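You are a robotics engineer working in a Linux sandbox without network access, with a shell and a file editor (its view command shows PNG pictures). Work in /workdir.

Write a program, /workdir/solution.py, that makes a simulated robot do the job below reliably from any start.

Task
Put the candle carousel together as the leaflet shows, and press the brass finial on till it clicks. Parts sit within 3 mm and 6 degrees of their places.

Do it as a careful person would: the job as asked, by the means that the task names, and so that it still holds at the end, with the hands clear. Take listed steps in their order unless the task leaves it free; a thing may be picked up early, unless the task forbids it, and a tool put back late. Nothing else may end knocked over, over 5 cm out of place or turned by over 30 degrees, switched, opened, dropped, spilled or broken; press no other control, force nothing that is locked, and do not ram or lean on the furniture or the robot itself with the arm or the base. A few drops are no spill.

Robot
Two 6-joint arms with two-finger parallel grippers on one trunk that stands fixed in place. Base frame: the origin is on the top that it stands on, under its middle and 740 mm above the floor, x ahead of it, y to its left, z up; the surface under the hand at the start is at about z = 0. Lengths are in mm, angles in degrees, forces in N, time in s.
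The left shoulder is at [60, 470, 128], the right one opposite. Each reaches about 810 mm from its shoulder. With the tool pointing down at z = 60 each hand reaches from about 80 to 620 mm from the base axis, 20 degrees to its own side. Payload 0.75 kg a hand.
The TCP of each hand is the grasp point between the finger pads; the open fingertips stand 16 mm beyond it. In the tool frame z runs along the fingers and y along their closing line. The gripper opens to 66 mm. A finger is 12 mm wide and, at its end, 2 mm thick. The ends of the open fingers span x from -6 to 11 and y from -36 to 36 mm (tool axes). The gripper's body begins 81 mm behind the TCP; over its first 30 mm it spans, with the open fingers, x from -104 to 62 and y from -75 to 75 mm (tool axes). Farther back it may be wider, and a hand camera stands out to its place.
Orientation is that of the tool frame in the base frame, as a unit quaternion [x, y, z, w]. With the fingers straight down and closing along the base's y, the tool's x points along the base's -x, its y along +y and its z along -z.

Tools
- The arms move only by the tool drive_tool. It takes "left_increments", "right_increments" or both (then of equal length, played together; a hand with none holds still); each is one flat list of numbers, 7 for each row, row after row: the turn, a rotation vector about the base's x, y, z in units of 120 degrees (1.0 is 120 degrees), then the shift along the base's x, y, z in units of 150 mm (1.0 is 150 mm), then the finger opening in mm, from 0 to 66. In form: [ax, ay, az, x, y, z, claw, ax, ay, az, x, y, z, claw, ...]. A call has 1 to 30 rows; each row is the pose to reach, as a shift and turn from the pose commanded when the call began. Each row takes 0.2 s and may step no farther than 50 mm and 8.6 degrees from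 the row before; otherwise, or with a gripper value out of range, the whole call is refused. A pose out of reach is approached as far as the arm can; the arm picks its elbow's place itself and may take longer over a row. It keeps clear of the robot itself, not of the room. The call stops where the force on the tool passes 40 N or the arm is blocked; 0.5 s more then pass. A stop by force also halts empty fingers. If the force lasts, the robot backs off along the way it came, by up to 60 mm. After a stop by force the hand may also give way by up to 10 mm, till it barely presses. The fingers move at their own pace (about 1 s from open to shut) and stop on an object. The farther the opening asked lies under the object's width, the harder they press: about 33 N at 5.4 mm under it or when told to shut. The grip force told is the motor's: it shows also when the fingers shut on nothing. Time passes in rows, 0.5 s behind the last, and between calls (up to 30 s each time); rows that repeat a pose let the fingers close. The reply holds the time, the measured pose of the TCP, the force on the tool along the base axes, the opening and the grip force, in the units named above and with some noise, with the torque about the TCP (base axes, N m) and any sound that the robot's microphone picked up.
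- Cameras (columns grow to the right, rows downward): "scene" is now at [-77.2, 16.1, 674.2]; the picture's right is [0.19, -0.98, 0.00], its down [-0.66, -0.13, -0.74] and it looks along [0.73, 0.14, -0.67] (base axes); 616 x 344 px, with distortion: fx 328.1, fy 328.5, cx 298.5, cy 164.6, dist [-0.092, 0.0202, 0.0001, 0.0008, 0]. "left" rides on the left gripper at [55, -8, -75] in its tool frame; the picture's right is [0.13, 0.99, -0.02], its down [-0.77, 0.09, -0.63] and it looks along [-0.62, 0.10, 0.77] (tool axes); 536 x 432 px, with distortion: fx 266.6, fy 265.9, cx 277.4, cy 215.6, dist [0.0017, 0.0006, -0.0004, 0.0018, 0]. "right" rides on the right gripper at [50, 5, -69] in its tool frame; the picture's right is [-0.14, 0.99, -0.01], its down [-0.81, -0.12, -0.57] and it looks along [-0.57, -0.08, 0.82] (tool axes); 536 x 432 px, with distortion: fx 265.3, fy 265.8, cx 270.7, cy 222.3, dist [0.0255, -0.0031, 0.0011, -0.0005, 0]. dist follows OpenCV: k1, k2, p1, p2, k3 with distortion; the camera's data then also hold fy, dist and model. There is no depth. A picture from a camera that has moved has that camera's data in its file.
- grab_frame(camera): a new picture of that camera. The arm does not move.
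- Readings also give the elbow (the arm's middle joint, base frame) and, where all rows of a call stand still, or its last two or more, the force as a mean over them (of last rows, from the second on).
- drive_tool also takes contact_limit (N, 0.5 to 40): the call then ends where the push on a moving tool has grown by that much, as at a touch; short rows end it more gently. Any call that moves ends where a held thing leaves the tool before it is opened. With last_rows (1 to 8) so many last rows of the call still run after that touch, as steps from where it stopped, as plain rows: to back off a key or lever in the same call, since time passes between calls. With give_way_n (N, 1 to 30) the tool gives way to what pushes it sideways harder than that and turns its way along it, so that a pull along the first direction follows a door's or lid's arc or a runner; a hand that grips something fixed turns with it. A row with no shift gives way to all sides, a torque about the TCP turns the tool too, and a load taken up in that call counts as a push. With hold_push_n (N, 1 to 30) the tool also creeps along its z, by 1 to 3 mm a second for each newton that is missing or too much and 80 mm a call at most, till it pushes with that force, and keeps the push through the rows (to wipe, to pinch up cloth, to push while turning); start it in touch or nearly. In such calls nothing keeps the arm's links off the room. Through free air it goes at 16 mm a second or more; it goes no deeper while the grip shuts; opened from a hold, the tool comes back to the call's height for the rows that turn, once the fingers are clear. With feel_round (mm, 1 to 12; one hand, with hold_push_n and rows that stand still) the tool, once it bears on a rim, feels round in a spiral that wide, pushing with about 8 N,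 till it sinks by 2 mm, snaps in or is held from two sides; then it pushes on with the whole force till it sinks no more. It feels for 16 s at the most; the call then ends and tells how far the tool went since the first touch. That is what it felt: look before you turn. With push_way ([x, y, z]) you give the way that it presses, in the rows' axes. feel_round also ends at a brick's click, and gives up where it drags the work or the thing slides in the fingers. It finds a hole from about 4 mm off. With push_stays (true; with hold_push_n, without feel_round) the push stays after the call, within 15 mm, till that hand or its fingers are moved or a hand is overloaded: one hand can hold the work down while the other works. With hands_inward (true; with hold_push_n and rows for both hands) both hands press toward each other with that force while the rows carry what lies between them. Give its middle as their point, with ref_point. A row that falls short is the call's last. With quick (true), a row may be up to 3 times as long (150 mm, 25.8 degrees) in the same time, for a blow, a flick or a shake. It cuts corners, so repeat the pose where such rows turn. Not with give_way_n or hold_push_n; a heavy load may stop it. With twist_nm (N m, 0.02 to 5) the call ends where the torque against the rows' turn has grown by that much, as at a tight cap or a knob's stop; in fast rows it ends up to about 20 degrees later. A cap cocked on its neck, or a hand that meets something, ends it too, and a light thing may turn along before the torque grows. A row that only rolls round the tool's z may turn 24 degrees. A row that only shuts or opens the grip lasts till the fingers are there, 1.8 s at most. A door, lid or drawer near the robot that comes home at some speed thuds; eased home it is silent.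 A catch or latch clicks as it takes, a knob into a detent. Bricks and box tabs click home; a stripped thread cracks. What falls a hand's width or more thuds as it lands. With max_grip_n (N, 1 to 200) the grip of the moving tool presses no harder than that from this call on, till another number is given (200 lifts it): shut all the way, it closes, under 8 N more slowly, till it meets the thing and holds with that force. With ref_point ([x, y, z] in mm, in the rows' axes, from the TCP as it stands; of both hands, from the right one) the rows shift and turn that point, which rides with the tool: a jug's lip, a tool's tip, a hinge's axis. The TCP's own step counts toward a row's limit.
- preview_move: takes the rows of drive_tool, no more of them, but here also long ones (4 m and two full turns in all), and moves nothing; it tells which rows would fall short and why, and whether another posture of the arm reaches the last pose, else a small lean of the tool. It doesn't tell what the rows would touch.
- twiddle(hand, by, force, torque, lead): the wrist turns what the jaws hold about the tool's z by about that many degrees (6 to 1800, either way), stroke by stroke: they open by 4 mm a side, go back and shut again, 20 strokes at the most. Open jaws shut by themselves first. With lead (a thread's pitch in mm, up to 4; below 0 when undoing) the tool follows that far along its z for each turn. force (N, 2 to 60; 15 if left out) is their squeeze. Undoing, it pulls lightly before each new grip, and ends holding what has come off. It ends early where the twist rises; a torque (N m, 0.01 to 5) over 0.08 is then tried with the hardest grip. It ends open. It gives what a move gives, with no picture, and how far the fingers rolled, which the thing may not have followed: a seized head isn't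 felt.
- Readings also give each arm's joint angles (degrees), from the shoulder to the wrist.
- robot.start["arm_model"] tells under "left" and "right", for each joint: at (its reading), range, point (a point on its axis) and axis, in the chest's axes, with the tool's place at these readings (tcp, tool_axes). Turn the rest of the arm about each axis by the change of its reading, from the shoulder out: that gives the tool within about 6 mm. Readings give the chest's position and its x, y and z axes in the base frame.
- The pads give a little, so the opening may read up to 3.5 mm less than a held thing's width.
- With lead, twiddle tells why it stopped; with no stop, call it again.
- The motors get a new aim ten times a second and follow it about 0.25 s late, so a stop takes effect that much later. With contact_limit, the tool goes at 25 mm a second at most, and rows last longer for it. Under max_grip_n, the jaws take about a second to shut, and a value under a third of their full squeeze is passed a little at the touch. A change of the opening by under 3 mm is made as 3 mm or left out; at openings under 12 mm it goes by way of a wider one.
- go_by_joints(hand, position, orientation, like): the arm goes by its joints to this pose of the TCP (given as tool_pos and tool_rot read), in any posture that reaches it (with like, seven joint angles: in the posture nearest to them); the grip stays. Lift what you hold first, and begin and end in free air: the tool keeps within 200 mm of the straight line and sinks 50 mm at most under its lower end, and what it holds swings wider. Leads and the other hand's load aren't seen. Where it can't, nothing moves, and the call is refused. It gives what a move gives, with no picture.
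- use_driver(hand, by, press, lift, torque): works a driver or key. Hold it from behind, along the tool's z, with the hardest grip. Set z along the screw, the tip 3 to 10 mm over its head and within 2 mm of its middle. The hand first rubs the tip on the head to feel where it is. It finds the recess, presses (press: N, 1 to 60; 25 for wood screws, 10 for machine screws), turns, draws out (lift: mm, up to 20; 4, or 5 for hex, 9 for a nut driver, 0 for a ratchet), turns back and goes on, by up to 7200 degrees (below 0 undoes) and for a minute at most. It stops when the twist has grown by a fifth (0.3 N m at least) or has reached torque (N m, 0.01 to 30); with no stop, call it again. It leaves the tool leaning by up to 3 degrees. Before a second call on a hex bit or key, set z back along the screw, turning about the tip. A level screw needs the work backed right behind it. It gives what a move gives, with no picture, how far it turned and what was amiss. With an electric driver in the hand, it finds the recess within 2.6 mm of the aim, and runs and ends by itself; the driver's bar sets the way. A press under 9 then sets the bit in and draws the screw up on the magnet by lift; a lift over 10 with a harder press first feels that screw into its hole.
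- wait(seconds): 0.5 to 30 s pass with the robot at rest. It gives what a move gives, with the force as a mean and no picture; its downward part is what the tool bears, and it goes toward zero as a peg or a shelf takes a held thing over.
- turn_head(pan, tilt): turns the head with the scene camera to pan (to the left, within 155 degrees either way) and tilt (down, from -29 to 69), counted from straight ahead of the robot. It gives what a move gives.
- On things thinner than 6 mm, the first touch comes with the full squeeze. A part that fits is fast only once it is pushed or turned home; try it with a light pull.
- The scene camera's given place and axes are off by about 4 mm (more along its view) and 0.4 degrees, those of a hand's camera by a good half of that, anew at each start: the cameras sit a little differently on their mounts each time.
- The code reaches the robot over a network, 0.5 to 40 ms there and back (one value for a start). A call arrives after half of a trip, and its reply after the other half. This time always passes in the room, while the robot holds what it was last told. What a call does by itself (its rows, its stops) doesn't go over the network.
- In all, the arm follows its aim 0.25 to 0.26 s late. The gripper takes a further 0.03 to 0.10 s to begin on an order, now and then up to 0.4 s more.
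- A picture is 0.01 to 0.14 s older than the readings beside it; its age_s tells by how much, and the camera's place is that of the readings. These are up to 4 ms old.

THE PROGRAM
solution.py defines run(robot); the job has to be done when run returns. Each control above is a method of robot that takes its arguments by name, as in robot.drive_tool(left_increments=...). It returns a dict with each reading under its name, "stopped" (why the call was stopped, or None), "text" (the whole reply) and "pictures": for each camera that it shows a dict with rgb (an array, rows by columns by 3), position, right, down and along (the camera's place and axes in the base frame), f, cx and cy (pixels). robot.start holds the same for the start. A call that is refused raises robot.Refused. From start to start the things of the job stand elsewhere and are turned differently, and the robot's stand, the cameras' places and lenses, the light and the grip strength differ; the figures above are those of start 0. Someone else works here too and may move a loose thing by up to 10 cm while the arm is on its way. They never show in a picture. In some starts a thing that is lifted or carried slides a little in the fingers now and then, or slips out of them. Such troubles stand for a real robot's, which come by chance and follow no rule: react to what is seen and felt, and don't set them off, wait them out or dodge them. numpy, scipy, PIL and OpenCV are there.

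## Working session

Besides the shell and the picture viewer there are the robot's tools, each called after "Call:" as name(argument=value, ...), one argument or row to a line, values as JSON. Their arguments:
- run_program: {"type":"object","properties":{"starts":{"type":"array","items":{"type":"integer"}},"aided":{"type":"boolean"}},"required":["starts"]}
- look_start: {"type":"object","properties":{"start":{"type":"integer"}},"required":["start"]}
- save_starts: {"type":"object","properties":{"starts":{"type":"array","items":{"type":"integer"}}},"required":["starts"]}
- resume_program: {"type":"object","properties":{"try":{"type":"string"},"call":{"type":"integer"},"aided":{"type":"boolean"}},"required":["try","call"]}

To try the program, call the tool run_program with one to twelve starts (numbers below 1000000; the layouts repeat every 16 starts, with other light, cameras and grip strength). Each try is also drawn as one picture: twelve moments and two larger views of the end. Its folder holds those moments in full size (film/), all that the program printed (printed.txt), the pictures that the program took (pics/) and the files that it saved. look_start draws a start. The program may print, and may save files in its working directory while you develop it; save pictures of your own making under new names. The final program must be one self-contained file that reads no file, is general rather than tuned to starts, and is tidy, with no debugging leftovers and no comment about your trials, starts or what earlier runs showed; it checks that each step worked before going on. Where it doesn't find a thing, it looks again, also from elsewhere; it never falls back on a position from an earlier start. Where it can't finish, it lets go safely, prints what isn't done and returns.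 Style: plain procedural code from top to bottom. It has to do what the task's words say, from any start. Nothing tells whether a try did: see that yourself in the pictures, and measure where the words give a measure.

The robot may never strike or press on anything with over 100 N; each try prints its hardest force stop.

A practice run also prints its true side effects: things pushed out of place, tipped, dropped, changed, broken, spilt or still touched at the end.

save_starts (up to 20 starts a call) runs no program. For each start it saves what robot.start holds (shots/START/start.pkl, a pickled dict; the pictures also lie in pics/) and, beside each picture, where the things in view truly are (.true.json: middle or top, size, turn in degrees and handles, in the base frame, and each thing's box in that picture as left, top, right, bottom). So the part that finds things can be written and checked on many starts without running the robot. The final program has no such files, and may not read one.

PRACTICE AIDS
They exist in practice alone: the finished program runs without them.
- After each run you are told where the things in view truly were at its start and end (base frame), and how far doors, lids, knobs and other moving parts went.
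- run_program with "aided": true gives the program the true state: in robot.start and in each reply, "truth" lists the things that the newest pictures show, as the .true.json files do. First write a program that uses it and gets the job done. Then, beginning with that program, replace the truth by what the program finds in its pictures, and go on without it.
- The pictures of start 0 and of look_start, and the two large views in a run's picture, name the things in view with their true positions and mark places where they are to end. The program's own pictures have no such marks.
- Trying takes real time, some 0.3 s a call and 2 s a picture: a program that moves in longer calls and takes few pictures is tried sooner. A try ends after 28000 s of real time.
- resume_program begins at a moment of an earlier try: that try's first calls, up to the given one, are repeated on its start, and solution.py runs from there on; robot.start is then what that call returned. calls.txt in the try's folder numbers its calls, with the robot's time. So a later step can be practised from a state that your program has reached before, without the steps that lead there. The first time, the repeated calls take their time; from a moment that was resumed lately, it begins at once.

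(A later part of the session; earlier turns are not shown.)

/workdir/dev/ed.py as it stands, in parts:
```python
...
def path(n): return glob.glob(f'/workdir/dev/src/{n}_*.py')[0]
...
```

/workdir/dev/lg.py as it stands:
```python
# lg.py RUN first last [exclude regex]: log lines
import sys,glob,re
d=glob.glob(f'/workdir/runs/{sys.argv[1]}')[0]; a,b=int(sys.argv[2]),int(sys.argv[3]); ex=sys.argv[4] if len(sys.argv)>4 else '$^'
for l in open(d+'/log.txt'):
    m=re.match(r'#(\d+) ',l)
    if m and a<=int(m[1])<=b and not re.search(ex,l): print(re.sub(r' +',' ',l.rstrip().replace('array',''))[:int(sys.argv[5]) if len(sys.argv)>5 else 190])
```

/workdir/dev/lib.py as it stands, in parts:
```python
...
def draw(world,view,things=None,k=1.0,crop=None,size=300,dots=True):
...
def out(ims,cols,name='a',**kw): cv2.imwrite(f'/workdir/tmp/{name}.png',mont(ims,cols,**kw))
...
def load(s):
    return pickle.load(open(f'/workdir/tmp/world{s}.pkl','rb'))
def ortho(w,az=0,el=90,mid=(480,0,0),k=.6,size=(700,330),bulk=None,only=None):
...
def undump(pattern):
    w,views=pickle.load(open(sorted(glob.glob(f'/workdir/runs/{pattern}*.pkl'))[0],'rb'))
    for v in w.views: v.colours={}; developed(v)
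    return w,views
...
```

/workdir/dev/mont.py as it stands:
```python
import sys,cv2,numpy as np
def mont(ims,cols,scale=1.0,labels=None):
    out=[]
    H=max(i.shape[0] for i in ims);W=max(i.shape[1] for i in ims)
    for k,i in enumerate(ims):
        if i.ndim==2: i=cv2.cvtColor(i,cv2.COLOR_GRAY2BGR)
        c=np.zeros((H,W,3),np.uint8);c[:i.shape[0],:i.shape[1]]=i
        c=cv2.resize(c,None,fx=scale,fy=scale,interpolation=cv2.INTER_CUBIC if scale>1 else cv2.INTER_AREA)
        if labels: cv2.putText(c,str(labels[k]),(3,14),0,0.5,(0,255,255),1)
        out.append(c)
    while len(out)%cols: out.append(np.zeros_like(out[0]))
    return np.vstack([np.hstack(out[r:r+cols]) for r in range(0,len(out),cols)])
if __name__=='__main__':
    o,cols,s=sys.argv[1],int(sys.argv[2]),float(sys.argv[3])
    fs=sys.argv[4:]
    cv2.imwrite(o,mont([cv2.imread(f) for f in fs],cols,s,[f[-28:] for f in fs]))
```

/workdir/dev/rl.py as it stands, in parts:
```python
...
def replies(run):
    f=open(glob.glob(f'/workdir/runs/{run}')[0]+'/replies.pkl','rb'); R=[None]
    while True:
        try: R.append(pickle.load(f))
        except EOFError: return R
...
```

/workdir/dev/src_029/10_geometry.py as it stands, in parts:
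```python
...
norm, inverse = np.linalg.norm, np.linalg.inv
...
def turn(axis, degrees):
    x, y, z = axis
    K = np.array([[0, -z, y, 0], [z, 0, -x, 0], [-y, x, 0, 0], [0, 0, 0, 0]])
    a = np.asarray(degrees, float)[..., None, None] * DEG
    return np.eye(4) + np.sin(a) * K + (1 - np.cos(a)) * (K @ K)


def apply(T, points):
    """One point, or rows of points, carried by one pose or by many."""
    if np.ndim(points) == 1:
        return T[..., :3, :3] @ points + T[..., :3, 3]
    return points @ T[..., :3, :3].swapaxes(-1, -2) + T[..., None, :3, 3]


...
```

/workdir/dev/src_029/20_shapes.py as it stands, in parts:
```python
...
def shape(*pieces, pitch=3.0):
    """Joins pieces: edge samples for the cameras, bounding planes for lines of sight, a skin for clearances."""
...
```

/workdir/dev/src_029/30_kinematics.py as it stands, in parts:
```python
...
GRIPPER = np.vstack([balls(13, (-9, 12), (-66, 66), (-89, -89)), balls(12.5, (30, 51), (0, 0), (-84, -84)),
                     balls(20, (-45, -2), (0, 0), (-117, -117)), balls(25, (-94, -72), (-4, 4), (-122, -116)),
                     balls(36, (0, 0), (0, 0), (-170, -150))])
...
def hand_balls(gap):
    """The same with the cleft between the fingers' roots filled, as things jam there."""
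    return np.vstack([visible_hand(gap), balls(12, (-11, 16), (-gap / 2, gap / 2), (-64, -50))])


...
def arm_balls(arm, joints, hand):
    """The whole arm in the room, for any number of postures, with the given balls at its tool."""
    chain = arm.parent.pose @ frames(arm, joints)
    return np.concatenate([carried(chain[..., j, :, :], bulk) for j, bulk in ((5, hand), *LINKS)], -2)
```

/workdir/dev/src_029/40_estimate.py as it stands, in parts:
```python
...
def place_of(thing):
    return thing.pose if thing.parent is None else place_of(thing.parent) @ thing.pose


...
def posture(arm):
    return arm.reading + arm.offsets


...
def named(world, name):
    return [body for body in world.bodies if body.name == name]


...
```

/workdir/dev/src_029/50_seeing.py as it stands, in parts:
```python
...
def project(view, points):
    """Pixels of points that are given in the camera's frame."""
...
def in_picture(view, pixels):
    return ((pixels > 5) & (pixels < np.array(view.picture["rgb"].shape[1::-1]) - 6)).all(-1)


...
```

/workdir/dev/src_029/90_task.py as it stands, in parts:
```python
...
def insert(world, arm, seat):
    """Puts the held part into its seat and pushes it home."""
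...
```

```bash
cd /workdir && cat dev/src/85_plans.py
```

```text
# ---------------------------------------------------------------- planning how to take a part and where to put it

# For each part: its width between the pads, the turns that leave it alike, and the spots (x, z) to take it by, the best first.
ROUND = range(0, 360, 10)
HOLDS = {"spindle": (9.6, (0, 180), ((0, 70), (0, 100))), "toadstool": (27.8, ROUND, ((0, 38.6),)),
         "tree": (26, ROUND, ((0, 22), (0, 37))), "pillar": (17.6, ROUND, ((0, 64.5), (0, 113))),
         "candle": (14.1, ROUND, ((0, 42), (0, 56))), "cross": (22, (0, 90, 180, 270), ((30, 5), (46, 5))),
         "hub": (53, ROUND, ((0, 10),)), "vane": (11.4, (0,), ((14, 6.5), (28, 6.5), (42, 6.5))),
         "finial": (21.4, ROUND, ((0, 25.6),))}
FLAT_SIDES = {"vane": [1, 2], "cross": [1]}  # their own axes along which the parts that aren't round get clamped
PAD = np.array([3, 0, 8.5])  # the spot between the fingers that holds a part, in the tool's frame
RISES = (0, 3.5, 5.5)


def width_of(world, name):
    return HOLDS[name][0] * world.size


def spots_of(world, name):
    return np.insert(HOLDS[name][2], 1, 0, 1) * world.size


def room_in_hand(world, name, tools):
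    """How far a part stays from all of the hand but the pads, for tool poses in the part's frame."""
    hand = hand_balls(width_of(world, name))
    hand = carried(tools, hand[hand[:, 2] < -20])
    return (cKDTree(world.shapes[name].skin).query(hand[..., :3], distance_upper_bound=50)[0] - hand[..., 3]).min(1)


def grips(world, name):
    """The proper ways to hold a part: the tool's poses in the part's frame, and what speaks against each."""
    spots = spots_of(world, name)
    courses = range(0, 180, 15) if name == "spindle" else (0,) if HOLDS[name][1] is ROUND else (0, 180)
    spot, course, tilt, roll = np.array(list(product(range(len(spots)), courses, range(0, 130, 6), (0, 180)))).T
    tools = shift(spots[spot]) @ pointing(course, tilt, roll) @ shift(-PAD)
    free = room_in_hand(world, name, tools)
    costs = 0.5 * spot + 0.6 * (roll > 0) + (np.maximum(0, tilt - 40) / 25) ** 2 + np.exp(-free / 2)
    return Record(tools=tools[free > 0.5], costs=costs[free > 0.5])


def stations(room, arm, tools, opening, lift):
    """How awkward it is to stand at each of the tool poses and to rise from there, and the postures for it."""
    low, high = (np.stack([joints_for(arm, shift(Z * z) @ tools, bend) for bend in (1, -1)]) for z in (0, lift))
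    ease = np.minimum(leeway(low), leeway(high))
    costs = 4 * np.exp(-ease / 3) + (low[..., 3] / 130) ** 2 + (abs(high - low).max(-1) / 30) ** 2
    costs = np.where(ease > 1, costs, np.inf)
    low, high = (np.where((costs[0] <= costs[1])[..., None], *joints) for joints in (low, high))
    costs = costs.min(0)
    for joints in (low, high):
        valid = np.isfinite(costs)
        bulk = arm_balls(arm, joints[valid], hand_balls(min(66, opening)))
        free = gaps(room, bulk, 14)
        crowding = (bulk[..., 3] / 8 * (np.exp(-free / 4) - np.exp(-14 / 4))).sum(1)
        costs[valid] += np.where(free.min(1) > 0, crowding, np.inf)
    return costs, low


def best_stations(world, room, arm, name, pose, tools, lift, rises=(0,)):
    """For each grip, the best of the part's like turns to stand at: its cost, the part's pose and the posture.

    A thin part that lies flat is taken as if it lay higher by one of the rises, which keeps the fingertips off the table."""
    rises, yaws = np.array(list(product(rises, HOLDS[name][1]))).T
    poses = shift(np.outer(rises, Z)) @ pose @ turn(Z, yaws)
    costs, joints = stations(room, arm, poses[:, None] @ tools, width_of(world, name) + 12, lift)
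    costs += 0.2 * rises[:, None] ** 2
    best = costs.argmin(0), np.arange(len(tools))
    return Record(costs=costs[best], poses=poses[best[0]], joints=joints[best])


def free_seats(world, name, table):
    """The seats in which, as far as is known, nothing stands."""
    taken = np.array([-1000 * Z] + [place_of(part)[:3, 3] for part in world.parts
                                    if (part.seat if table is HOMES else part.known and part.parent.name != "hand")])
    free = [seat for seat in seats(world, name, table) if norm(taken - seat_pose(seat)[:3, 3], axis=1).min() > 4]
    if name == "spindle":  # its two holes are to lie side by side before the arm that brings the figures
        for seat in free:
            seat.pose = seat.pose @ turn(Z, 90 + heading(apply(inverse(seat_pose(seat)), SHOULDERS["left"])))
    return free


def gate_over(room, arm, joints, seat, bulk):
    """The way from the open to just above a seat, if there is one."""
    hover = joints_for(arm, shift(Z * (seat.depth + 12)) @ tool_at(arm, joints), bend_of(joints))
    gate = way_out(room, arm, hover, bulk)
    return gate if gate.tightest > 1 and gate.free > 12 else None


def proper_picks(world, arm, parts):
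    """Picks whose grip also serves in a free seat."""
    name = parts[0].name
    held, homes, room = grips(world, name), free_seats(world, name, HOMES), surroundings(world)
    goals = [best_stations(world, room, arm, name, seat_pose(seat), held.tools, seat.depth + 12) for seat in homes]
    for part in parts:
        pick = best_stations(world, surroundings(world, [part]), arm, name, place_of(part), held.tools, 25, RISES)
        whim = part.setbacks * 2 * world.random.uniform(0.5, 1.5, len(held.tools))
        for seat, goal in zip(homes, goals):
            costs = pick.costs + held.costs + goal.costs + whim
            for i in np.argsort(costs)[:4]:
                yield Record(cost=costs[i], part=part, arm=arm, joints=pick.joints[i], seat=seat, goal=goal.joints[i],
                             grip=inverse(place_of(part)) @ pick.poses[i] @ held.tools[i])


def rough_picks(world, arm, parts):
    """Picks that serve only to lay a part down in a better way; the fingers may close on it askew."""
    random, count = world.random, 80000
    for part in parts:
        poses, spots = place_of(part) @ turn(Z, random.choice(HOLDS[part.name][1], count)), spots_of(world, part.name)
        spots = spots[0] + np.outer(random.uniform(-0.3, 1, count), spots[-1] - spots[0])
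        course, tilt, roll, rise = random.uniform((-90, 0, -110, 0), (90, 75, 110, RISES[-1]), (count, 4)).T
        tools = (shift((poses @ shift(spots))[:, :3, 3] + np.outer(rise, Z))
                 @ pointing(course + heading(middle_of(part) - SHOULDERS[arm.name]), tilt, roll) @ shift(-PAD))
        closing = abs(inverse(poses) @ tools)[:, :3, 1]
        skews = np.arcsin(closing[:, 0 if part.name in FLAT_SIDES else 2]) / DEG
        if part.name in FLAT_SIDES:
            skews = np.hypot(0.8 * skews, 0.6 * np.arccos(closing[:, FLAT_SIDES[part.name]].max(1)) / DEG)
        usable = np.nonzero((skews < 55) & (leeway(joints_for(arm, tools, 1)) > 1))[0]
        usable = usable[np.argsort(skews[usable] * random.random(len(usable)))[:2500]]
        costs, joints = stations(surroundings(world, [part]), arm, tools[usable], width_of(world, part.name) + 18, 20)
        costs += (skews[usable] / 13) ** 2 + 0.2 * rise[usable] ** 2 + part.setbacks * 2 * random.uniform(0.5, 1.5, len(costs))
        for i in np.argsort(costs)[:60]:
            yield Record(cost=costs[i], part=part, arm=arm, joints=joints[i], seat=None,
                         grip=inverse(place_of(part)) @ tools[usable[i]])


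def plan_pick(world, name):
    """Chooses a part, an arm, a grip, how wide to open the fingers and the way in. Parts that can hardly be reached go first."""
    def options(picks, parts):
        return sorted((pick for arm in world.arms for pick in picks(world, arm, parts) if np.isfinite(pick.cost)),
                      key=lambda pick: pick.cost)

    def first_open(picks):
        for pick in picks:
            loaded = np.vstack([hand_balls(width_of(world, name)), carried(inverse(pick.grip), part_balls(pick.part))])
            if pick.seat and not gate_over(surroundings(world, [pick.part]), pick.arm, pick.goal, pick.seat, loaded + [0, 0, 0, 1]):
                continue
            for spare, needed in ((26, 2.3), (18, 1), (12, 1), (26, 0), (18, 0), (12, 0)):
                pick.opening = min(66, width_of(world, name) + spare)
                hand = hand_balls(pick.opening)
                pick.gate = way_out(room, pick.arm, pick.joints, hand)
                if min(pick.gate.tightest, *clearance(room, pick.arm, pick.joints[None], hand)) > needed and pick.gate.free > 12:
                    return pick

    room, parts = surroundings(world), loose(world, name)
    proper = options(proper_picks, parts)
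    remote = [part for part in parts if not any(pick.part is part for pick in proper)
              and min(norm(middle_of(part) - shoulder) for shoulder in SHOULDERS.values()) > 660]
    if pick := first_open(options(rough_picks, remote) + proper) or first_open(options(rough_picks, parts)):
        return pick
    for part in parts:
        part.setbacks += 1
        forget(world, part)
    raise Trouble(f"no grip reaches the {name}")


def resting_places(world, arm):
    """Free spots on the arm's side of the table, as seats without depth. A part that the grip lets only lean is left to tip over."""
    part, random, count = arm.load, world.random, 40000
    leans = np.maximum(0, random.uniform(-40, 130, count))
    spots = random.uniform((270, -60, 0), (680, 560, 0), (count, 3)) * np.sign(SHOULDERS[arm.name])
    poses = (shift(spots) @ turn(Z, random.uniform(0, 360, count)) @ turn(X, leans) @ turn(Z, random.uniform(0, 360, count))
             @ RESTS[part.name][0] @ turn(Z, random.choice(HOLDS[part.name][1], count)))
    poses[:, 2, 3] = -(poses[:, 2, :3] @ part.shape.corners.T).min(1)
    tools = place_of(world.table) @ poses @ inverse(part.pose)
    usable = (leeway(joints_for(arm, tools, 1)) > 4) & ((apply(tools, GRIPPER[:, :3])[..., 2] - GRIPPER[:, 3]).min(1) > 0)
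    poses, leans = poses[usable], leans[usable]
    points = apply(poses, some(part.shape.skin, 20))
    free = surroundings(world).coarse.query(apply(place_of(world.table), points), distance_upper_bound=60)[0].min(1)
    usable = np.nonzero(np.minimum(free, room_on_table(world, points).min(1) - 40) > 25 + leans / 4)[0]
    return [Record(carrier=world.table, pose=poses[i], depth=0, lean=leans[i]) for i in usable[np.argsort(leans[usable])[:400]]]


def plan_place(world, arm):
    """Chooses where the held part goes: home if the grip allows it, else to a place from which another grip does."""
    part, room, homes = arm.load, surroundings(world), free_seats(world, arm.load.name, HOMES)

    def reachable(places):
        for seat in places:
            goal = best_stations(world, room, arm, part.name, seat_pose(seat), inverse(part.pose)[None], seat.depth + 12)
            seat.cost, seat.joints, seat.pose = goal.costs[0], goal.joints[0], inverse(place_of(seat.carrier)) @ goal.poses[0]
        return [seat for seat in places if np.isfinite(seat.cost)]

    def first_open(options):
        for seat in sorted(options, key=lambda seat: seat.cost):
            seat.gate = gate_over(room, arm, seat.joints, seat, bulk_of(arm))
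            if seat.gate:
                return seat

    if part.misses < 3 and (seat := first_open(reachable(homes))):
        return seat
    held = grips(world, part.name)
    finals = [held.costs + np.min([best_stations(world, room, other, part.name, seat_pose(seat), held.tools, seat.depth + 12).costs
                                   for seat in homes], 0, initial=30) for other in world.arms]
    options = reachable(resting_places(world, arm))
    for seat in options:
        seat.cost += seat.lean / 2 + (norm(seat.pose[:3, 3] - middle_of(part)) / 250) ** 2
    options = sorted(options, key=lambda seat: seat.cost)[:120]
    for seat in options:
        regrips = [best_stations(world, room, other, part.name, seat_pose(seat), held.tools[best], 25, RISES).costs + costs[best]
                   for other, costs in zip(world.arms, finals) for best in [np.argsort(costs)[:12]]]
        seat.cost += np.min(regrips, initial=60)
    if seat := first_open(options):
        return seat
    raise Trouble(f"there is no place for the {part.name}")


def plan_sweep(world, teams, opening, riders, motion):
    """Chooses a team of arms, each with one of its tool poses, to lead the riders through most of a motion of the first."""
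    room, fixed, hand = surroundings(world), surroundings(world, riders), hand_balls(opening)

    def best_way(arm, tools, sweep):
        costs, joints = stations(room, arm, tools, opening, 20)
        valid = np.isfinite(costs)
        costs[valid] += stations(fixed, arm, sweep[-1] @ tools[valid], opening, 20)[0]
        for i in np.argsort(costs)[:np.isfinite(costs).sum()]:
            path = joints_for(arm, sweep @ tools[i], bend_of(joints[i]))
            if leeway(path).min() > 1 and abs(np.diff(path, axis=0)).max() < 14:
                gate = way_out(room, arm, joints[i], hand)
                if min(gate.tightest, clearance(fixed, arm, path, hand).min()) > 1:
                    return Record(cost=costs[i], arm=arm, tool=tools[i], path=path, gate=gate)

    pivot, eased, plans = shift(place_of(riders[0])[:3, 3]), np.sin(np.linspace(0, 90, 29) * DEG) ** 2, []
    for share, team in product((1, 0.8, 0.65, 0.5, 0.35, 0.2), teams):
        sweep = pivot @ twist(np.outer(share * eased, motion)) @ inverse(pivot)
        ways = [best_way(arm, tools, sweep) for arm, tools in team]
        if all(ways):
            plans.append(Record(cost=sum(way.cost + 3 / share for way in ways), ways=ways, sweep=sweep, opening=opening,
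                                body=riders[0]))
    if not plans:
        raise Trouble(f"the arms cannot move the {riders[0].name}")
    return min(plans, key=lambda plan: plan.cost)


def plan_base_move(world, way, degrees):
    """Both hands take opposite cups from outside, under the candles."""
    course, tilt, height = np.array(list(product(range(145, 216, 7), range(22, 67, 4), (9.5, 11)))).T
    tools = [seat_pose(cup) @ shift(np.outer(height * world.size, Z)) @ pointing(course + heading(cup.pose[:3, 3]), tilt) @ shift(-PAD)
             for cup in seats(world, "candle", HOMES)]
    teams = [list(zip(world.arms, (tools[k], tools[k - 2]))) for k in range(4)]
    return plan_sweep(world, teams, 34, [world.bodies[0], *fitted(world)],
                      np.r_[way, 0, 0, np.clip(degrees + 4 * np.sign(degrees), -70, 70) * DEG])


def plan_hub_turn(world, degrees):
    """One hand goes astride a vane with open fingers; some of its way is lost in the play."""
    held, vanes = grips(world, "vane").tools, fitted(world, "vane")
    spots = shift(apply(held, PAD))
    tools = np.vstack([place_of(vane) @ (spots @ shift(Z * 2) @ turn(Z, skew) @ inverse(spots) @ held)[spots[:, 0, 3] < 35]
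                       for vane in vanes for skew in (0, -15, 15, -30, 30)])
    return plan_sweep(world, [[(arm, tools)] for arm in world.arms], 26, fitted(world, "hub") + vanes,
                      np.r_[0, 0, 0, 0, 0, (degrees + 10 * np.sign(degrees)) * DEG])


def way_to_better_place(world):
    """The free straight way that brings the base nearest to both arms, and how far it is from them before and after."""
    base = world.bodies[0]
    centre, room = place_of(base)[:3, 3], surroundings(world, [base, *fitted(world)])
    ways = np.array(list(product(range(-200, 41, 5), range(-120, 121, 5), [0.0])))
    free = room.fine.query(centre + 5 * Z + np.linspace(0 * ways, ways, 8))[0]
    ways = ways[free.min(0) >= min(base.shape.corners[:, 0].max() + 18, free[0, 0])]
    before, after = (np.max([norm((spots - shoulder)[..., :2], axis=-1) for shoulder in SHOULDERS.values()], 0)
                     for spots in (centre, centre + ways))
    best = (np.maximum(after, 590) + 0.1 * norm(ways, axis=1)).argmin()
    return ways[best], before, after[best]


def turn_toward(world, arm, name, within):
    """The least turn of the carousel that brings a free seat so near to the side which the arm reaches best."""
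    centre = place_of(world.bodies[0])[:3, 3]
    turns = [wrap(heading(SHOULDERS[arm.name] + 60 * X - centre) - heading(seat_pose(seat)[:3, 3] - place_of(seat.carrier)[:3, 3]))
             for seat in free_seats(world, name, HOMES)]
    least = min(turns, key=abs)
    return least - np.clip(least, -within, within)


def plan_preparation(world, name):
    """The move of the base or of the hub, if any, that is needed to bring a seat for that part within easy reach."""
    _, arm = min(((norm(middle_of(part) - SHOULDERS[arm.name]), arm) for part in loose(world, name) for arm in world.arms),
                 key=lambda pair: pair[0])
    held, room, degrees = grips(world, name), surroundings(world), 0
    if name in ("toadstool", "tree", "pillar", "candle") and not any(
            (best_stations(world, room, arm, name, seat_pose(seat), held.tools, seat.depth + 12).costs + held.costs).min() < 4
            for seat in free_seats(world, name, HOMES)):
        degrees = turn_toward(world, arm, name, 90 if name == "pillar" else 40)
    way, before, after = way_to_better_place(world)
    if degrees or before > max(680, after + 25):
        return plan_base_move(world, way, degrees)
    if name == "vane" and fitted(world, "vane") and turn_toward(world, arm, name, 25):
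        return plan_hub_turn(world, turn_toward(world, arm, name, 0))
```

```bash
cd /workdir && for a in "029_start129 405 413" "029_start129 728 740" "029_start132 385 397" "029_start131 735 775" "029_start134 838 857"; do echo "== $a"; python3 dev/lg.py $a 'still|spin |settle|track (base|spindle|toad|tree|pillar|candle|hub|vane tray)|twin' 150; done; cat > tmp/t34.py <<'E'
import sys; sys.path.insert(0,'/workdir/dev')
from lib import *
ims=[]
for f,at in (('029_start132/world_0716_trouble',(450,163,15)),('029_start135/world_0386_trouble',(437,-44,5))):
    w,_=undump(f); at=np.array(at,float)
    vs=sorted([v for v in w.views[-5:] if in_picture(v,project(v,apply(inverse(place_of(v)),at)))],key=lambda v:norm(place_of(v)[:3,3]-at))[:2]
    for v in (vs*2)[:2]: ims.append(draw(w,v,crop=(at,90),size=350,dots=False))
out(ims,4)
E
python3 tmp/t34.py
```

```text
== 029_start129 405 413
#405 swing right [ 64. -15. 113. -25. 69. 61.] err [-0.02 -0.21 0.63 0.11 -0.38 0.11]
#406 swing right [ 66. -30. 133. -27. 77. 78.] err [ 0.54 -0.18 0.53 -0.18 -0.29 0.19]
#407 REFUSED swing [ 66. -31. 133. -27. 77. 78.] [ 87. -10. 149. -27. 77. 149.]
#408 text ["right hand out of reach, approached as far as the arm can: row 21 (row 21: the arm would meet the robot's body; short by 7.0 mm and 2.0 de
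#408 swing right [ 87. -10. 149. -27. 77. 149.] err [ -3. -3.66 -2.21 -0.03 0.08 -12.04]
#410 text ["right hand out of reach, approached as far as the arm can: row 7 (row 7: the arm would meet the robot's body; short by 8.0 mm and 1.0 degr
#410 glide right [ 5. -25. -50.] err [ 6.53 23.61 31.78] F [-0.1, 1.4, 3.7]
#412 text ["right hand out of reach, approached as far as the arm can: row 14 (row 14: the arm would meet the robot's body; short by 4.0 mm and 1.0 de
#412 glide right [ -6. -26. -38.] err [ 6.86 26.9 34.95] F [0.1, 0.6, 3.7]
#413 text ["right hand out of reach, approached as far as the arm can: row 4 (row 4: the arm would meet the robot's body; short by 5.0 mm and 2.0 degr
#413 TROUBLE a move stopped short: None
#413 === step 18 t 631.50 real 1145 cpu 227 size 105.00 seated 6 unknown []
== 029_start129 728 740
#728 enter [0. 0. 0.] [ 0.56 -0.14 -5. ] F [-1.5, -6.5, 3.8]
#730 entered [ 0.83 -0.55 -4.83] 0.95
#731 glide right [ 0. 0. -10.] err [1.49 0.5 6.15] F [-1.2, -2.0, 6.7]
#733 sunk [ 0.85 -0.36 4.7 ] F [-1.2, -2.0, 6.7]
#736 sunk [ 0.26 -0.71 3.6 ] F [-0.6, -0.4, 4.1]
#739 sunk [ 0.22 -0.68 3.21] F [2.6, 4.0, 6.3]
#740 text ['the right forearm leant on something, up to 5 N']
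#740 TROUBLE an arm touched something
#740 === step 32 t 1128.90 real 1935 cpu 376 size 104.99 seated 10 unknown []
== 029_start132 385 397
#387 glide right [ 16. 21. -49.] err [-0.7 -0.27 -1.3 ] F [-2.9, -8.7, 0.1]
#388 glide right [ 1. 0. -6.] err [-0.3 -0.04 -0.62] F [0.5, 2.2, 3.3]
#392 line_up 2 [-0.06 0.16 -0.74]
#393 enter [0. 0. 0.] [-0.51 0.6 -2.89] F [-0.9, -2.7, 1.4]
#394 enter [0. 0. 0.] [-0.25 0.61 -4.74] F [-1.1, -2.8, 1.1]
#396 entered [-0.37 0.67 -4.76] 0.51
#397 text ['the right forearm leant on something, up to 6 N']
#397 TROUBLE an arm touched something
#397 === step 18 t 596.10 real 1114 cpu 218 size 99.83 seated 6 unknown []
== 029_start131 735 775
#736 swing right [ 29. 52. 42. 74. 27. 133.] err [ 0.12 -0.06 0.34 -0.04 -0.09 -0.01]
#737 swing right [ 37. 57. 41. 23. 27. -50.] err [ 0.02 0.42 -0.46 -0.25 0.37 0.41]
#738 track vane True 0.91 53 [ 1.37 0.23 -0.23 -0.08 -0.11 -0.48]
#738 === step 33 t 1096.50 real 1921 cpu 362 size 102.50 seated 13 unknown []
#738 PICK vane right [633. 14. 17.] 12.47 [ 38. 62. 46. 36. 14. -45.] tilt 112.25 [5.66 2.16 2.81] 37.68 6.43 32.00
#740 swing right [ 38. 55. 43. 21. 23. -30.] err [ 0.14 0.03 -0.24 -0.49 0.11 0.25]
#741 track vane False 0.00 0 [-0. 0. 0. 0. -0. 0.]
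#741 TROUBLE the vane is not where it was
#741 === step 34 t 1101.20 real 1928 cpu 365 size 102.50 seated 13 unknown ['vane']
#742 swing left [ 0. -29. 108. 0. 81. 0.] err [-0.3 0.06 -0.27 0.13 0.06 0. ]
#743 swing right [ 0. -29. 108. 0. 81. 0.] err [-0.06 -0.13 0.01 0.07 -0.09 -0.1 ]
#746 swing right [ 30. 43. 37. 16. 96. -96.] err [ 0.07 -0.01 0.28 -0.09 -0.26 0.32]
#748 swing left [-31. 35. 50. -5. 76. 92.] err [-0.04 0.01 -0.08 0.09 0.3 -0.41]
#750 swing left [-57. 32. 52. -3. 93. -18.] err [-0.03 -0.25 0.2 0.18 -0.23 0.01]
#751 swing left [-62. 35. 52. 1. 93. -29.] err [ 0.05 -0.24 0.02 -0.12 0.2 0.39]
#753 swing right [ 32. -11. 114. -2. 62. -52.] err [ 0.03 -0.05 -0.16 0.01 0.19 -0.12]
#754 find vane [660. 53. 4.] 0.92 0.67 340 0.92
#754 PICK vane right [636. 9. 7.] 9.51 [ 37. 63. 46. 46. 16. -64.] tilt 69.35 [ 6.04 -0.66 7.83] 37.69 10.01 32.00
#756 swing right [ 34. -20. 118. 3. 28. -51.] err [ 0.16 0.05 -0.17 -0.43 0.33 0.68]
#757 swing right [ 37. 54. 40. 26. 28. -42.] err [ 0.07 0.06 0.19 0.34 -0.34 0.07]
#758 track vane False 0.00 0 [ 0. -0. 0. -0. -0. 0.]
#758 TROUBLE the vane is not where it was
#758 === step 35 t 1135.60 real 1972 cpu 379 size 102.51 seated 13 unknown ['vane']
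#759 swing left [ 0. -29. 108. 0. 81. 0.] err [ 0.19 0.01 -0.19 -0.34 0.04 0.27]
#760 swing right [ 0. -29. 108. 0. 81. 0.] err [-0.04 0.08 -0.17 0.08 0.01 -0.2 ]
#763 swing left [-56. 34. 55. 36. 83. 33.] err [ 0.05 0.09 -0.09 0.03 0.23 -0.15]
#765 swing right [28. 9. 99. 61. 62. 23.] err [-0.1 0.31 -0.13 0.2 0.19 -0.43]
#767 swing left [-33. 24. 73. 5. 57. 76.] err [-0.09 0.01 -0.1 0.19 -0.07 -0.26]
#769 swing right [59. 15. 81. 6. 62. 94.] err [-0.05 0.27 -0.19 0.24 -0.05 -0.12]
#770 find vane [665. 55. -1.] 0.91 0.75 366 1.05
#770 PICK vane right [636. 9. 7.] 14.81 [ 37. 63. 45. 40. 18. -49.] tilt 68.05 [ 5.97 -2.24 10.71] 37.69 10.68 32.00
#772 swing right [37. 36. 40. 10. 61. 94.] err [ 0.12 0.05 0.16 -0.34 -0.1 0.29]
#773 swing right [ 37. 57. 42. 27. 26. -36.] err [-0.09 0.13 0.19 0.55 0. -0.12]
#774 track vane False 0.00 0 [ 0. 0. 0. -0. -0. 0.]
#774 TROUBLE the vane is not where it was
#774 === step 36 t 1170.60 real 2019 cpu 396 size 102.52 seated 13 unknown ['vane']
#775 swing left [ 0. -29. 108. 0. 81. 0.] err [ 0.08 0.11 -0.26 -0.2 -0.1 0.27]
== 029_start134 838 857
#839 swing left [-47. 20. 68. 1. 58. -55.] err [-0.02 0.1 -0.47 0.17 0.47 0.44]
#840 swing left [ -38. 41. 63. 19. 54. -123.] err [-0.01 -0.04 -0.22 0.12 0.16 0.5 ]
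#841 track vane True 0.71 103 [-0.37 2.29 -0.98 1.24 0.43 0.61]
#842 glide left [ 43. -27. -52.] err [0.61 0.32 1.41] F [-10.6, 7.9, -0.2]
#843 track vane True 0.78 142 [ 0.02 -1.76 0.95 -1.32 0.25 0.41]
#844 glide left [ 2. -3. -5.] err [-0.17 0.06 1.33] F [-6.8, 6.6, 0.1]
#845 line_up 1 [0.37 0.61 0.83]
#846 gap 10.90 11.39
#847 glide left [ 0. 0. 22.] err [ 0.67 -0.15 1.56] F [0.5, 1.3, -3.5]
#848 glide left [-7. 1. 27.] err [ 1.4 -0.96 1.01] F [10.8, -9.1, 0.1]
#848 === step 33 t 1220.10 real 2056 cpu 345 size 99.87 seated 13 unknown []
#849 track vane True 0.70 99 [-0.86 -1.08 0.18 -2.15 0.04 1.4 ]
#849 PLACE vane table [293. 352. 73.] 28.70 [ -78. 27. 152. 80. 89. -140.] 20.08 32.00
#850 swing right [ 0. -29. 108. 0. 81. 0.] err [ 0.24 0.13 -0.14 -0.03 -0. -0.07]
#851 swing left [ -42. -25. 104. 77. 79. -132.] err [-0.01 -0.21 0.03 -0.02 -0.28 -0.43]
#852 swing left [ -78. 17. 154. 80. 91. -132.] err [ 0.09 0.07 -0.15 0.16 0.06 0.04]
#853 glide left [ -4. 9. -26.] err [0.2 0.36 1.03] F [1.6, -3.3, 2.1]
#854 glide left [ 4. -9. -8.] err [ 0.66 -1.13 0.8 ] F [-2.3, 2.9, 6.4]
#856 glide left [-26. -11. 0.] err [ 0.16 -0.3 -0.14] F [0.9, 2.9, -2.5]
#857 track vane False 0.28 114 [ 0. 0. 0. 0. -0. -0.]
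#857 TROUBLE the vane is not where it was put
#857 === step 34 t 1242.40 real 2090 cpu 355 size 99.87 seated 13 unknown ['vane']
```

View /workdir/tmp/a.png

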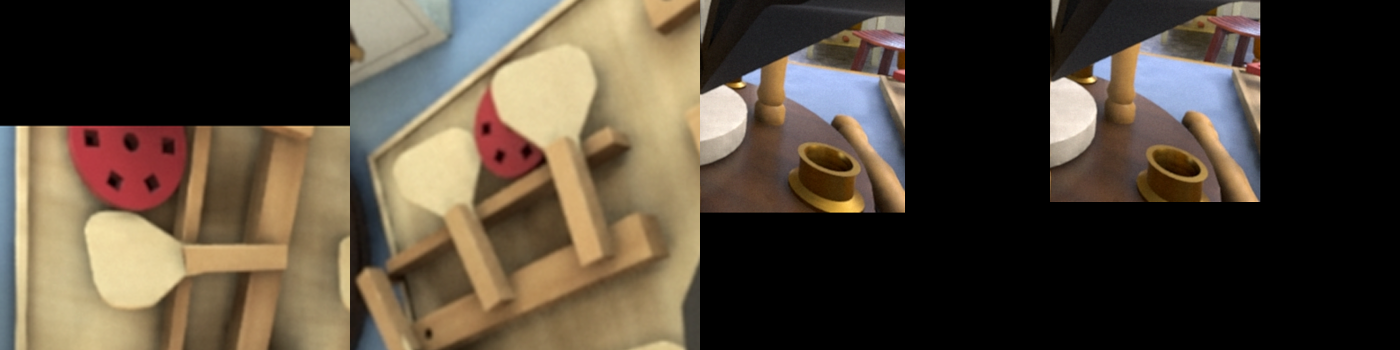

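```bash
cd /workdir && cat dev/src/70_room.py | sed -n 1,75p; grep -n "def arm_balls" -B32 -A14 dev/src/30_kinematics.py; cat > tmp/t35.py <<'E'
import sys; sys.path.insert(0,'/workdir/dev')
from lib import *
ims=[]
for f in ('029_start129/world_0740_trouble','029_start132/world_0397_trouble'):
    w,_=undump(f); L,R=w.arms; A,B=(arm_balls(a,posture(a),hand_balls(a.gap)) for a in (R,L))
    d=norm(A[:,None,:3]-B[:,:3],axis=2)-A[:,None,3]-B[:,3]; i,j=np.unravel_index(d.argmin(),d.shape)
    print(f,posture(R).round(),posture(L).round(),'arm-arm',d.min().round(1),i,j,A[i].round(),B[j].round(),len(A))
    for b in w.bodies:
        if b.known and b is not R.load:
            d=cKDTree(apply(place_of(b),b.shape.skin)).query(A[:,:3])[0]-A[:,3]
            if d.min()<20: print('  ',b.name,d.min().round(1),d.argmin(),A[d.argmin()].round())
    ims+=[draw(w,w.views[-2],k=.7,dots=False)]
    ims+=[ortho(w,az,el,mid=(330,-100,150),k=.55,size=(375,302),bulk=np.vstack([A,B])) for az,el in((0,90),(90,0))]
out(ims,3)
E
python3 tmp/t35.py
```

```text
# ---------------------------------------------------------------- keeping clear of things

ROOMY = 32  # the clearance that quick moves need
LEAFLET_BERTH = 1.06  # the elbows pass close by the leaflet's corners, so it counts as this much larger
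FIST = np.array([(0, 0, -20, 45), (0, 35, -85, 45), (0, -35, -85, 45), (-65, 0, -120, 50), (0, 0, -160, 45)])


class Trouble(Exception):
    """A step did not go as planned."""


def partner(world, arm):
    return world.arms[arm is world.arms[0]]


def thinned(points, pitch):
    return points[np.unique((points / pitch).round() @ [1, 1e3, 1e6], return_index=True)[1]]


def part_balls(part):
    return np.insert(thinned(part.shape.skin, 10), 3, 1, 1)


def bulk_of(arm, hand=hand_balls):
    """The hand and what it holds, as balls in the tool's frame."""
    return np.vstack([hand(arm.gap)] + ([carried(arm.load.pose, part_balls(arm.load))] if arm.load else []))


def fist_of(arm):
    """The same in a few balls, to keep the arms apart."""
    return np.vstack([FIST] + ([carried(arm.load.pose, some(part_balls(arm.load), 24))] if arm.load else []))


def surroundings(world, but=(), floor=0):
    """The things that stand about; unknown ones may reach up to the floor. Postures of the other arm go into room.company."""
    skipped = [*but, *(arm.load for arm in world.arms)]
    points = np.vstack([-1000 * Z] + [apply(place_of(body), body.shape.skin * (LEAFLET_BERTH if body.name == "leaflet" else 1))
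                                      for body in world.bodies if body.known and body not in skipped])
    fine, coarse = (cKDTree(cloud, 48, balanced_tree=False) for cloud in (points, thinned(points, 7)))
    return Record(world=world, fine=fine, coarse=coarse, floor=floor, company=[])


def gaps(room, bulk, enough):
    """How far each ball is from the table and the things on it."""
    radii = bulk[..., 3]
    distances = bulk[..., 2] - place_of(room.world.table)[2, 3] - room.floor * (bulk[..., 0] > 220)
    for small, large, tree in ((0, 6, room.fine), (6, 14, room.coarse), (14, 50, room.coarse)):
        group = (radii > small) & (radii <= large)
        distances[group] = np.minimum(distances[group], tree.query(bulk[group][:, :3], distance_upper_bound=large + enough)[0])
    return np.minimum(distances - radii, enough)


def clearance(room, arm, joints, bulk):
    """How far an arm is from everything, up to ROOMY, for any number of postures."""
    result, valid = np.full(joints.shape[:-1], -99.0), np.isfinite(joints).all(-1)
    result[valid] = gaps(room, arm_balls(arm, joints[valid], bulk), ROOMY).min(-1)
    ours, other = arm_balls(arm, joints[valid], fist_of(arm))[:, :, None], partner(room.world, arm)
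    for stance in room.company:
        theirs = arm_balls(other, stance, fist_of(other))
        apart = norm(ours[..., :3] - theirs[:, :3], axis=-1) - ours[..., 3] - theirs[:, 3]
        result[valid] = np.minimum(result[valid], apart.min((1, 2)) - 15)
    return result


def bend_of(joints):
    return 1 if joints[4] > 0 else -1


def way_out(room, arm, joints, bulk):
    """The best straight way from a posture into the open: where it ends, and its tightest spot."""
    tool, lengths = tool_at(arm, joints), np.arange(7, 170, 7)
    back, home = -tool[:3, 2], unit((SHOULDERS[arm.name] - tool[:3, 3]) * [1, 1, 0])
    ways = unit([Z, Z + back, back, back * [1, 1, 0.3], 2 * Z + home, Z + home])
    paths = joints_for(arm, shift(ways[:, None] * lengths[:, None]) @ tool, bend_of(joints))
    smooth = abs(np.diff(paths, axis=1, prepend=np.broadcast_to(joints, (len(ways), 1, 6)))).max(2) < 15
75-        low, high, inner, outer = (np.interp(-z, (-15.6, 15, 30, 46, 60), side) for side in (
76-            (-2, -13.5, -19.5, -26, -21), (9.5, 17, 22, 32, 24), (0, 3.1, 4.6, 6, 6), (2, 17, 24, 28, 28)))
77-        r = (outer - inner) / 2
78-        layers.append(balls(r * 1.1, (low + r, high - r), (inner + r * 1.1,) * 2, (z, z)))
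79-    return np.vstack(layers)
80-
81-
82-FINGER = finger_balls()
83-GRIPPER = np.vstack([balls(13, (-9, 12), (-66, 66), (-89, -89)), balls(12.5, (30, 51), (0, 0), (-84, -84)),
84-                     balls(20, (-45, -2), (0, 0), (-117, -117)), balls(25, (-94, -72), (-4, 4), (-122, -116)),
85-                     balls(36, (0, 0), (0, 0), (-170, -150))])
86-LINKS = ((1, np.array([(*(UPPER_ARM * share + Y * y), 27) for share in np.linspace(0.3, 1, 8) for y in (-31, 0, 31)])),
87-         (2, np.vstack([[(0, side * np.interp(z, (45, 200), (33, 5)), z, 28) for z in range(30, 200, 30) for side in (-1, 1)],
88-                        balls(32, (18, 18), (0, 0), (30, 180)), balls(38, (0, 0), (0, 0), (200, 300))])))
89-
90-
91-def visible_hand(gap):
92-    """The gripper with its fingers and its cameras, in the tool's frame."""
93-    finger = FINGER + [0, gap / 2, 0, 0]
94-    return np.vstack([finger, finger * [1, -1, 1, 1], GRIPPER])
95-
96-
97-def hand_balls(gap):
98-    """The same with the cleft between the fingers' roots filled, as things jam there."""
99-    return np.vstack([visible_hand(gap), balls(12, (-11, 16), (-gap / 2, gap / 2), (-64, -50))])
100-
101-
102-def carried(T, bulk):
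103-    middles = apply(T, bulk[..., :3])
104-    return np.concatenate([middles, np.broadcast_to(bulk[..., 3:], (*middles.shape[:-1], 1))], -1)
105-
106-
107:def arm_balls(arm, joints, hand):
108-    """The whole arm in the room, for any number of postures, with the given balls at its tool."""
109-    chain = arm.parent.pose @ frames(arm, joints)
110-    return np.concatenate([carried(chain[..., j, :, :], bulk) for j, bulk in ((5, hand), *LINKS)], -2)
111-
112-
029_start129/world_0740_trouble [ 72.  35.  78. -54.  41.  79.] [ -23.   14.  104.  -50.   55. -129.] arm-arm 84.5 32 0 [338.  85.  93.   5.] [391. 155. 115.   1.] 253
   leaflet 13.4 252 [211.   2. 219.  38.]
   pillar 12.6 111 [334.  39. 129.  12.]
029_start132/world_0397_trouble [ 71.  34.  77. -43.  80. 111.] [-39.  39.  59. -39.  64.  83.] arm-arm 45.3 129 111 [336.  20. 156.  13.] [401.  44. 168.  12.] 253
   leaflet 11.9 156 [269. -21. 113.  12.]
   toadstool 14.3 0 [367. -60.  75.   1.]
```

View /workdir/tmp/a.png

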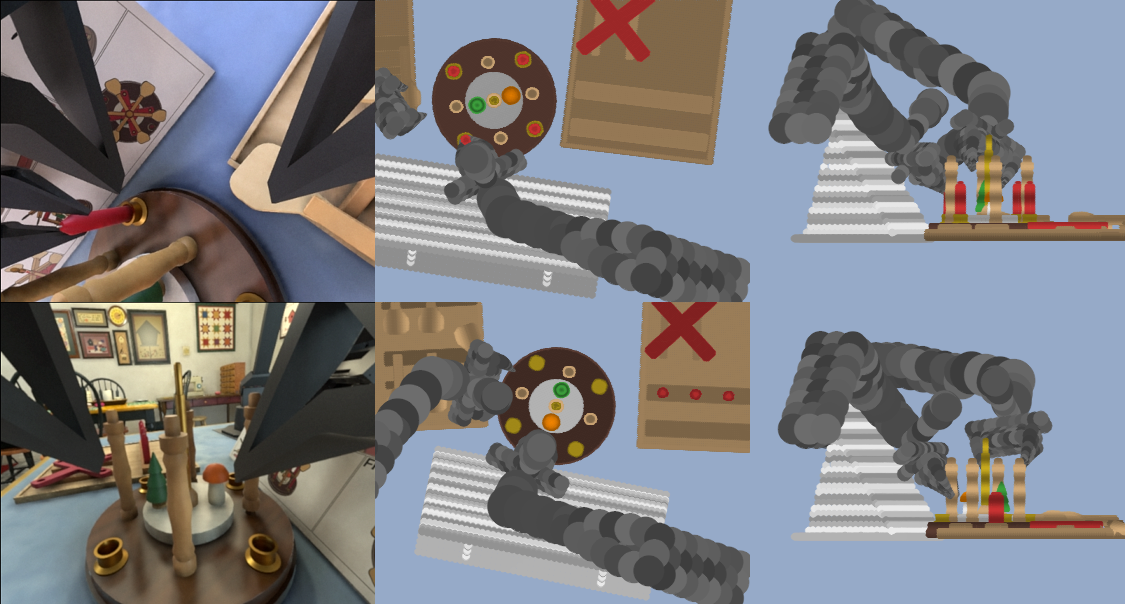

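```bash
cd /workdir && cat dev/rl.py | head -20; cat > tmp/t36.py <<'E'
import sys; sys.path.insert(0,'/workdir/dev')
from lib import *
from multiprocessing import Pool
def job(d):
    w,_=undump(d[5:]+'/world_*_end'); f=open(d+'/replies.pkl','rb'); R=[]
    while True:
        try: R.append(pickle.load(f))
        except EOFError: break
    lf=named(w,'leaflet')[0]; P=inverse(place_of(lf)@turn(Y,-30)); o=[]
    for a in w.arms:
        idx=[i for i,r in enumerate(R) if isinstance(r[2],dict) and a.name+'_joint angles' in r[2] and r[0]!='grab_frame']
        J=np.array([np.delete(R[i][2][a.name+'_joint angles'],2)*a.signs for i in idx])+a.offsets
        B=arm_balls(a,J,GRIPPER); Q=apply(P,B[...,:3]); D=norm(Q-np.clip(Q,(-3,-211,0),(0,211,300)),axis=2)-B[...,3]
        last=-99
        for k in np.nonzero(D.min(1)<15)[0]:
            hit='leant' in R[idx[k]][2]['text']; near=abs(np.array(idx)-idx[k])<30
            if hit or D[k].min()==D[near].min():
                n=len(GRIPPER); j=n+D[k,n:].argmin()
                o.append((D[k,n:].min(),f'{d[5:8]}/{d[-3:]} #{idx[k]+1} {a.name[0]} {"HIT" if hit else "   "} hand {D[k,:n].min():.0f} arm {D[k,j]:.0f} ball {j-len(B[k])} at {Q[k,j].round()} J {J[k].round()}'))
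    return o
for x in sorted(sum(Pool(2).map(job,sorted(glob.glob('runs/02[34569]_start*'))),[]))[:32]: print(x[1])
E
python3 tmp/t36.py; grep -c leant runs/02[3-9]_start*/log.txt | grep -v ":0"
```

```text
import pickle,glob
def replies(run):
    f=open(glob.glob(f'/workdir/runs/{run}')[0]+'/replies.pkl','rb'); R=[None]
    while True:
        try: R.append(pickle.load(f))
        except EOFError: return R
def picfiles(run):
    """call number -> picture file"""
    d=glob.glob(f'/workdir/runs/{run}')[0]; R=replies(run)
    P=sorted((p for p in glob.glob(d+'/pics/*.png') if '/000_' not in p),key=lambda p:int(p.split('/')[-1].split('_')[0]))
    return dict(zip([i for i,e in enumerate(R) if e and e[0]=='grab_frame'],P))
023/127 #178 l HIT hand 93 arm -3 ball -22 at [ 24. 182. 308.] J [-64.  49.  52.  42.  67. -80.]
023/127 #198 l HIT hand 92 arm -2 ball -22 at [ 25. 183. 308.] J [-64.  49.  52.  42.  68. -80.]
023/127 #177 l HIT hand 92 arm -2 ball -22 at [ 24. 183. 310.] J [-64.  49.  53.  43.  67. -80.]
023/127 #197 l HIT hand 93 arm -2 ball -22 at [ 25. 183. 308.] J [-64.  49.  52.  42.  67. -80.]
023/127 #205 l HIT hand 92 arm -2 ball -22 at [ 25. 184. 309.] J [-64.  49.  53.  42.  67. -80.]
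023/127 #176 l HIT hand 93 arm -1 ball -22 at [ 24. 184. 311.] J [-64.  48.  53.  43.  67. -80.]
023/127 #204 l HIT hand 92 arm -1 ball -22 at [ 25. 184. 309.] J [-64.  48.  53.  42.  67. -80.]
023/127 #171 l HIT hand 93 arm -1 ball -22 at [ 24. 184. 311.] J [-64.  48.  53.  43.  67. -81.]
023/127 #172 l HIT hand 94 arm -1 ball -22 at [ 25. 184. 311.] J [-64.  48.  53.  43.  67. -80.]
023/127 #173 l HIT hand 93 arm -1 ball -22 at [ 25. 184. 311.] J [-64.  48.  53.  42.  67. -80.]
023/127 #174 l HIT hand 95 arm -1 ball -22 at [ 25. 184. 311.] J [-64.  48.  53.  43.  67. -80.]
023/127 #175 l HIT hand 94 arm -1 ball -22 at [ 25. 184. 311.] J [-64.  48.  53.  43.  67. -79.]
023/127 #193 l HIT hand 94 arm -1 ball -22 at [ 25. 184. 310.] J [-64.  48.  52.  42.  67. -79.]
023/127 #194 l HIT hand 94 arm -1 ball -22 at [ 25. 184. 310.] J [-64.  48.  52.  42.  67. -79.]
023/127 #195 l HIT hand 93 arm -1 ball -22 at [ 25. 184. 310.] J [-64.  48.  52.  42.  67. -80.]
023/127 #196 l HIT hand 94 arm -1 ball -22 at [ 25. 184. 310.] J [-64.  48.  52.  42.  67. -80.]
023/127 #189 l HIT hand 92 arm -1 ball -22 at [ 25. 184. 310.] J [-64.  48.  53.  42.  67. -80.]
023/127 #191 l HIT hand 95 arm -1 ball -22 at [ 25. 184. 310.] J [-64.  48.  52.  42.  67. -80.]
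023/127 #192 l HIT hand 94 arm -1 ball -22 at [ 25. 184. 310.] J [-64.  48.  52.  42.  67. -79.]
023/127 #188 l HIT hand 95 arm -1 ball -22 at [ 25. 184. 310.] J [-64.  48.  52.  42.  67. -79.]
023/127 #190 l HIT hand 95 arm -1 ball -22 at [ 25. 184. 310.] J [-64.  48.  52.  42.  67. -79.]
023/127 #187 l HIT hand 94 arm -1 ball -22 at [ 25. 184. 311.] J [-64.  48.  53.  42.  67. -80.]
023/127 #179 l HIT hand 98 arm -0 ball -22 at [ 25. 184. 311.] J [-64.  48.  51.  42.  68. -79.]
023/127 #183 l HIT hand 94 arm -0 ball -22 at [ 25. 184. 311.] J [-64.  48.  53.  42.  67. -79.]
023/127 #184 l HIT hand 94 arm -0 ball -22 at [ 25. 184. 311.] J [-64.  48.  53.  42.  67. -79.]
023/127 #185 l HIT hand 94 arm -0 ball -22 at [ 25. 184. 311.] J [-64.  48.  53.  42.  67. -79.]
023/127 #186 l HIT hand 94 arm -0 ball -22 at [ 25. 184. 311.] J [-64.  48.  53.  42.  67. -79.]
023/127 #199 l HIT hand 96 arm -0 ball -22 at [ 26. 184. 311.] J [-64.  48.  52.  42.  69. -79.]
023/127 #180 l HIT hand 95 arm -0 ball -22 at [ 26. 184. 311.] J [-64.  48.  53.  42.  67. -80.]
023/127 #206 l HIT hand 96 arm 0 ball -22 at [ 26. 184. 311.] J [-64.  48.  52.  42.  68. -79.]
024/131 #195 l     hand 89 arm 1 ball -20 at [ 27. 203. 313.] J [-65.  46.  57.  34.  48. -57.]
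024/131 #196 l     hand 89 arm 1 ball -20 at [ 27. 203. 313.] J [-65.  46.  57.  34.  48. -57.]
runs/023_start127/log.txt:30
runs/029_start129/log.txt:1
runs/029_start132/log.txt:2
```

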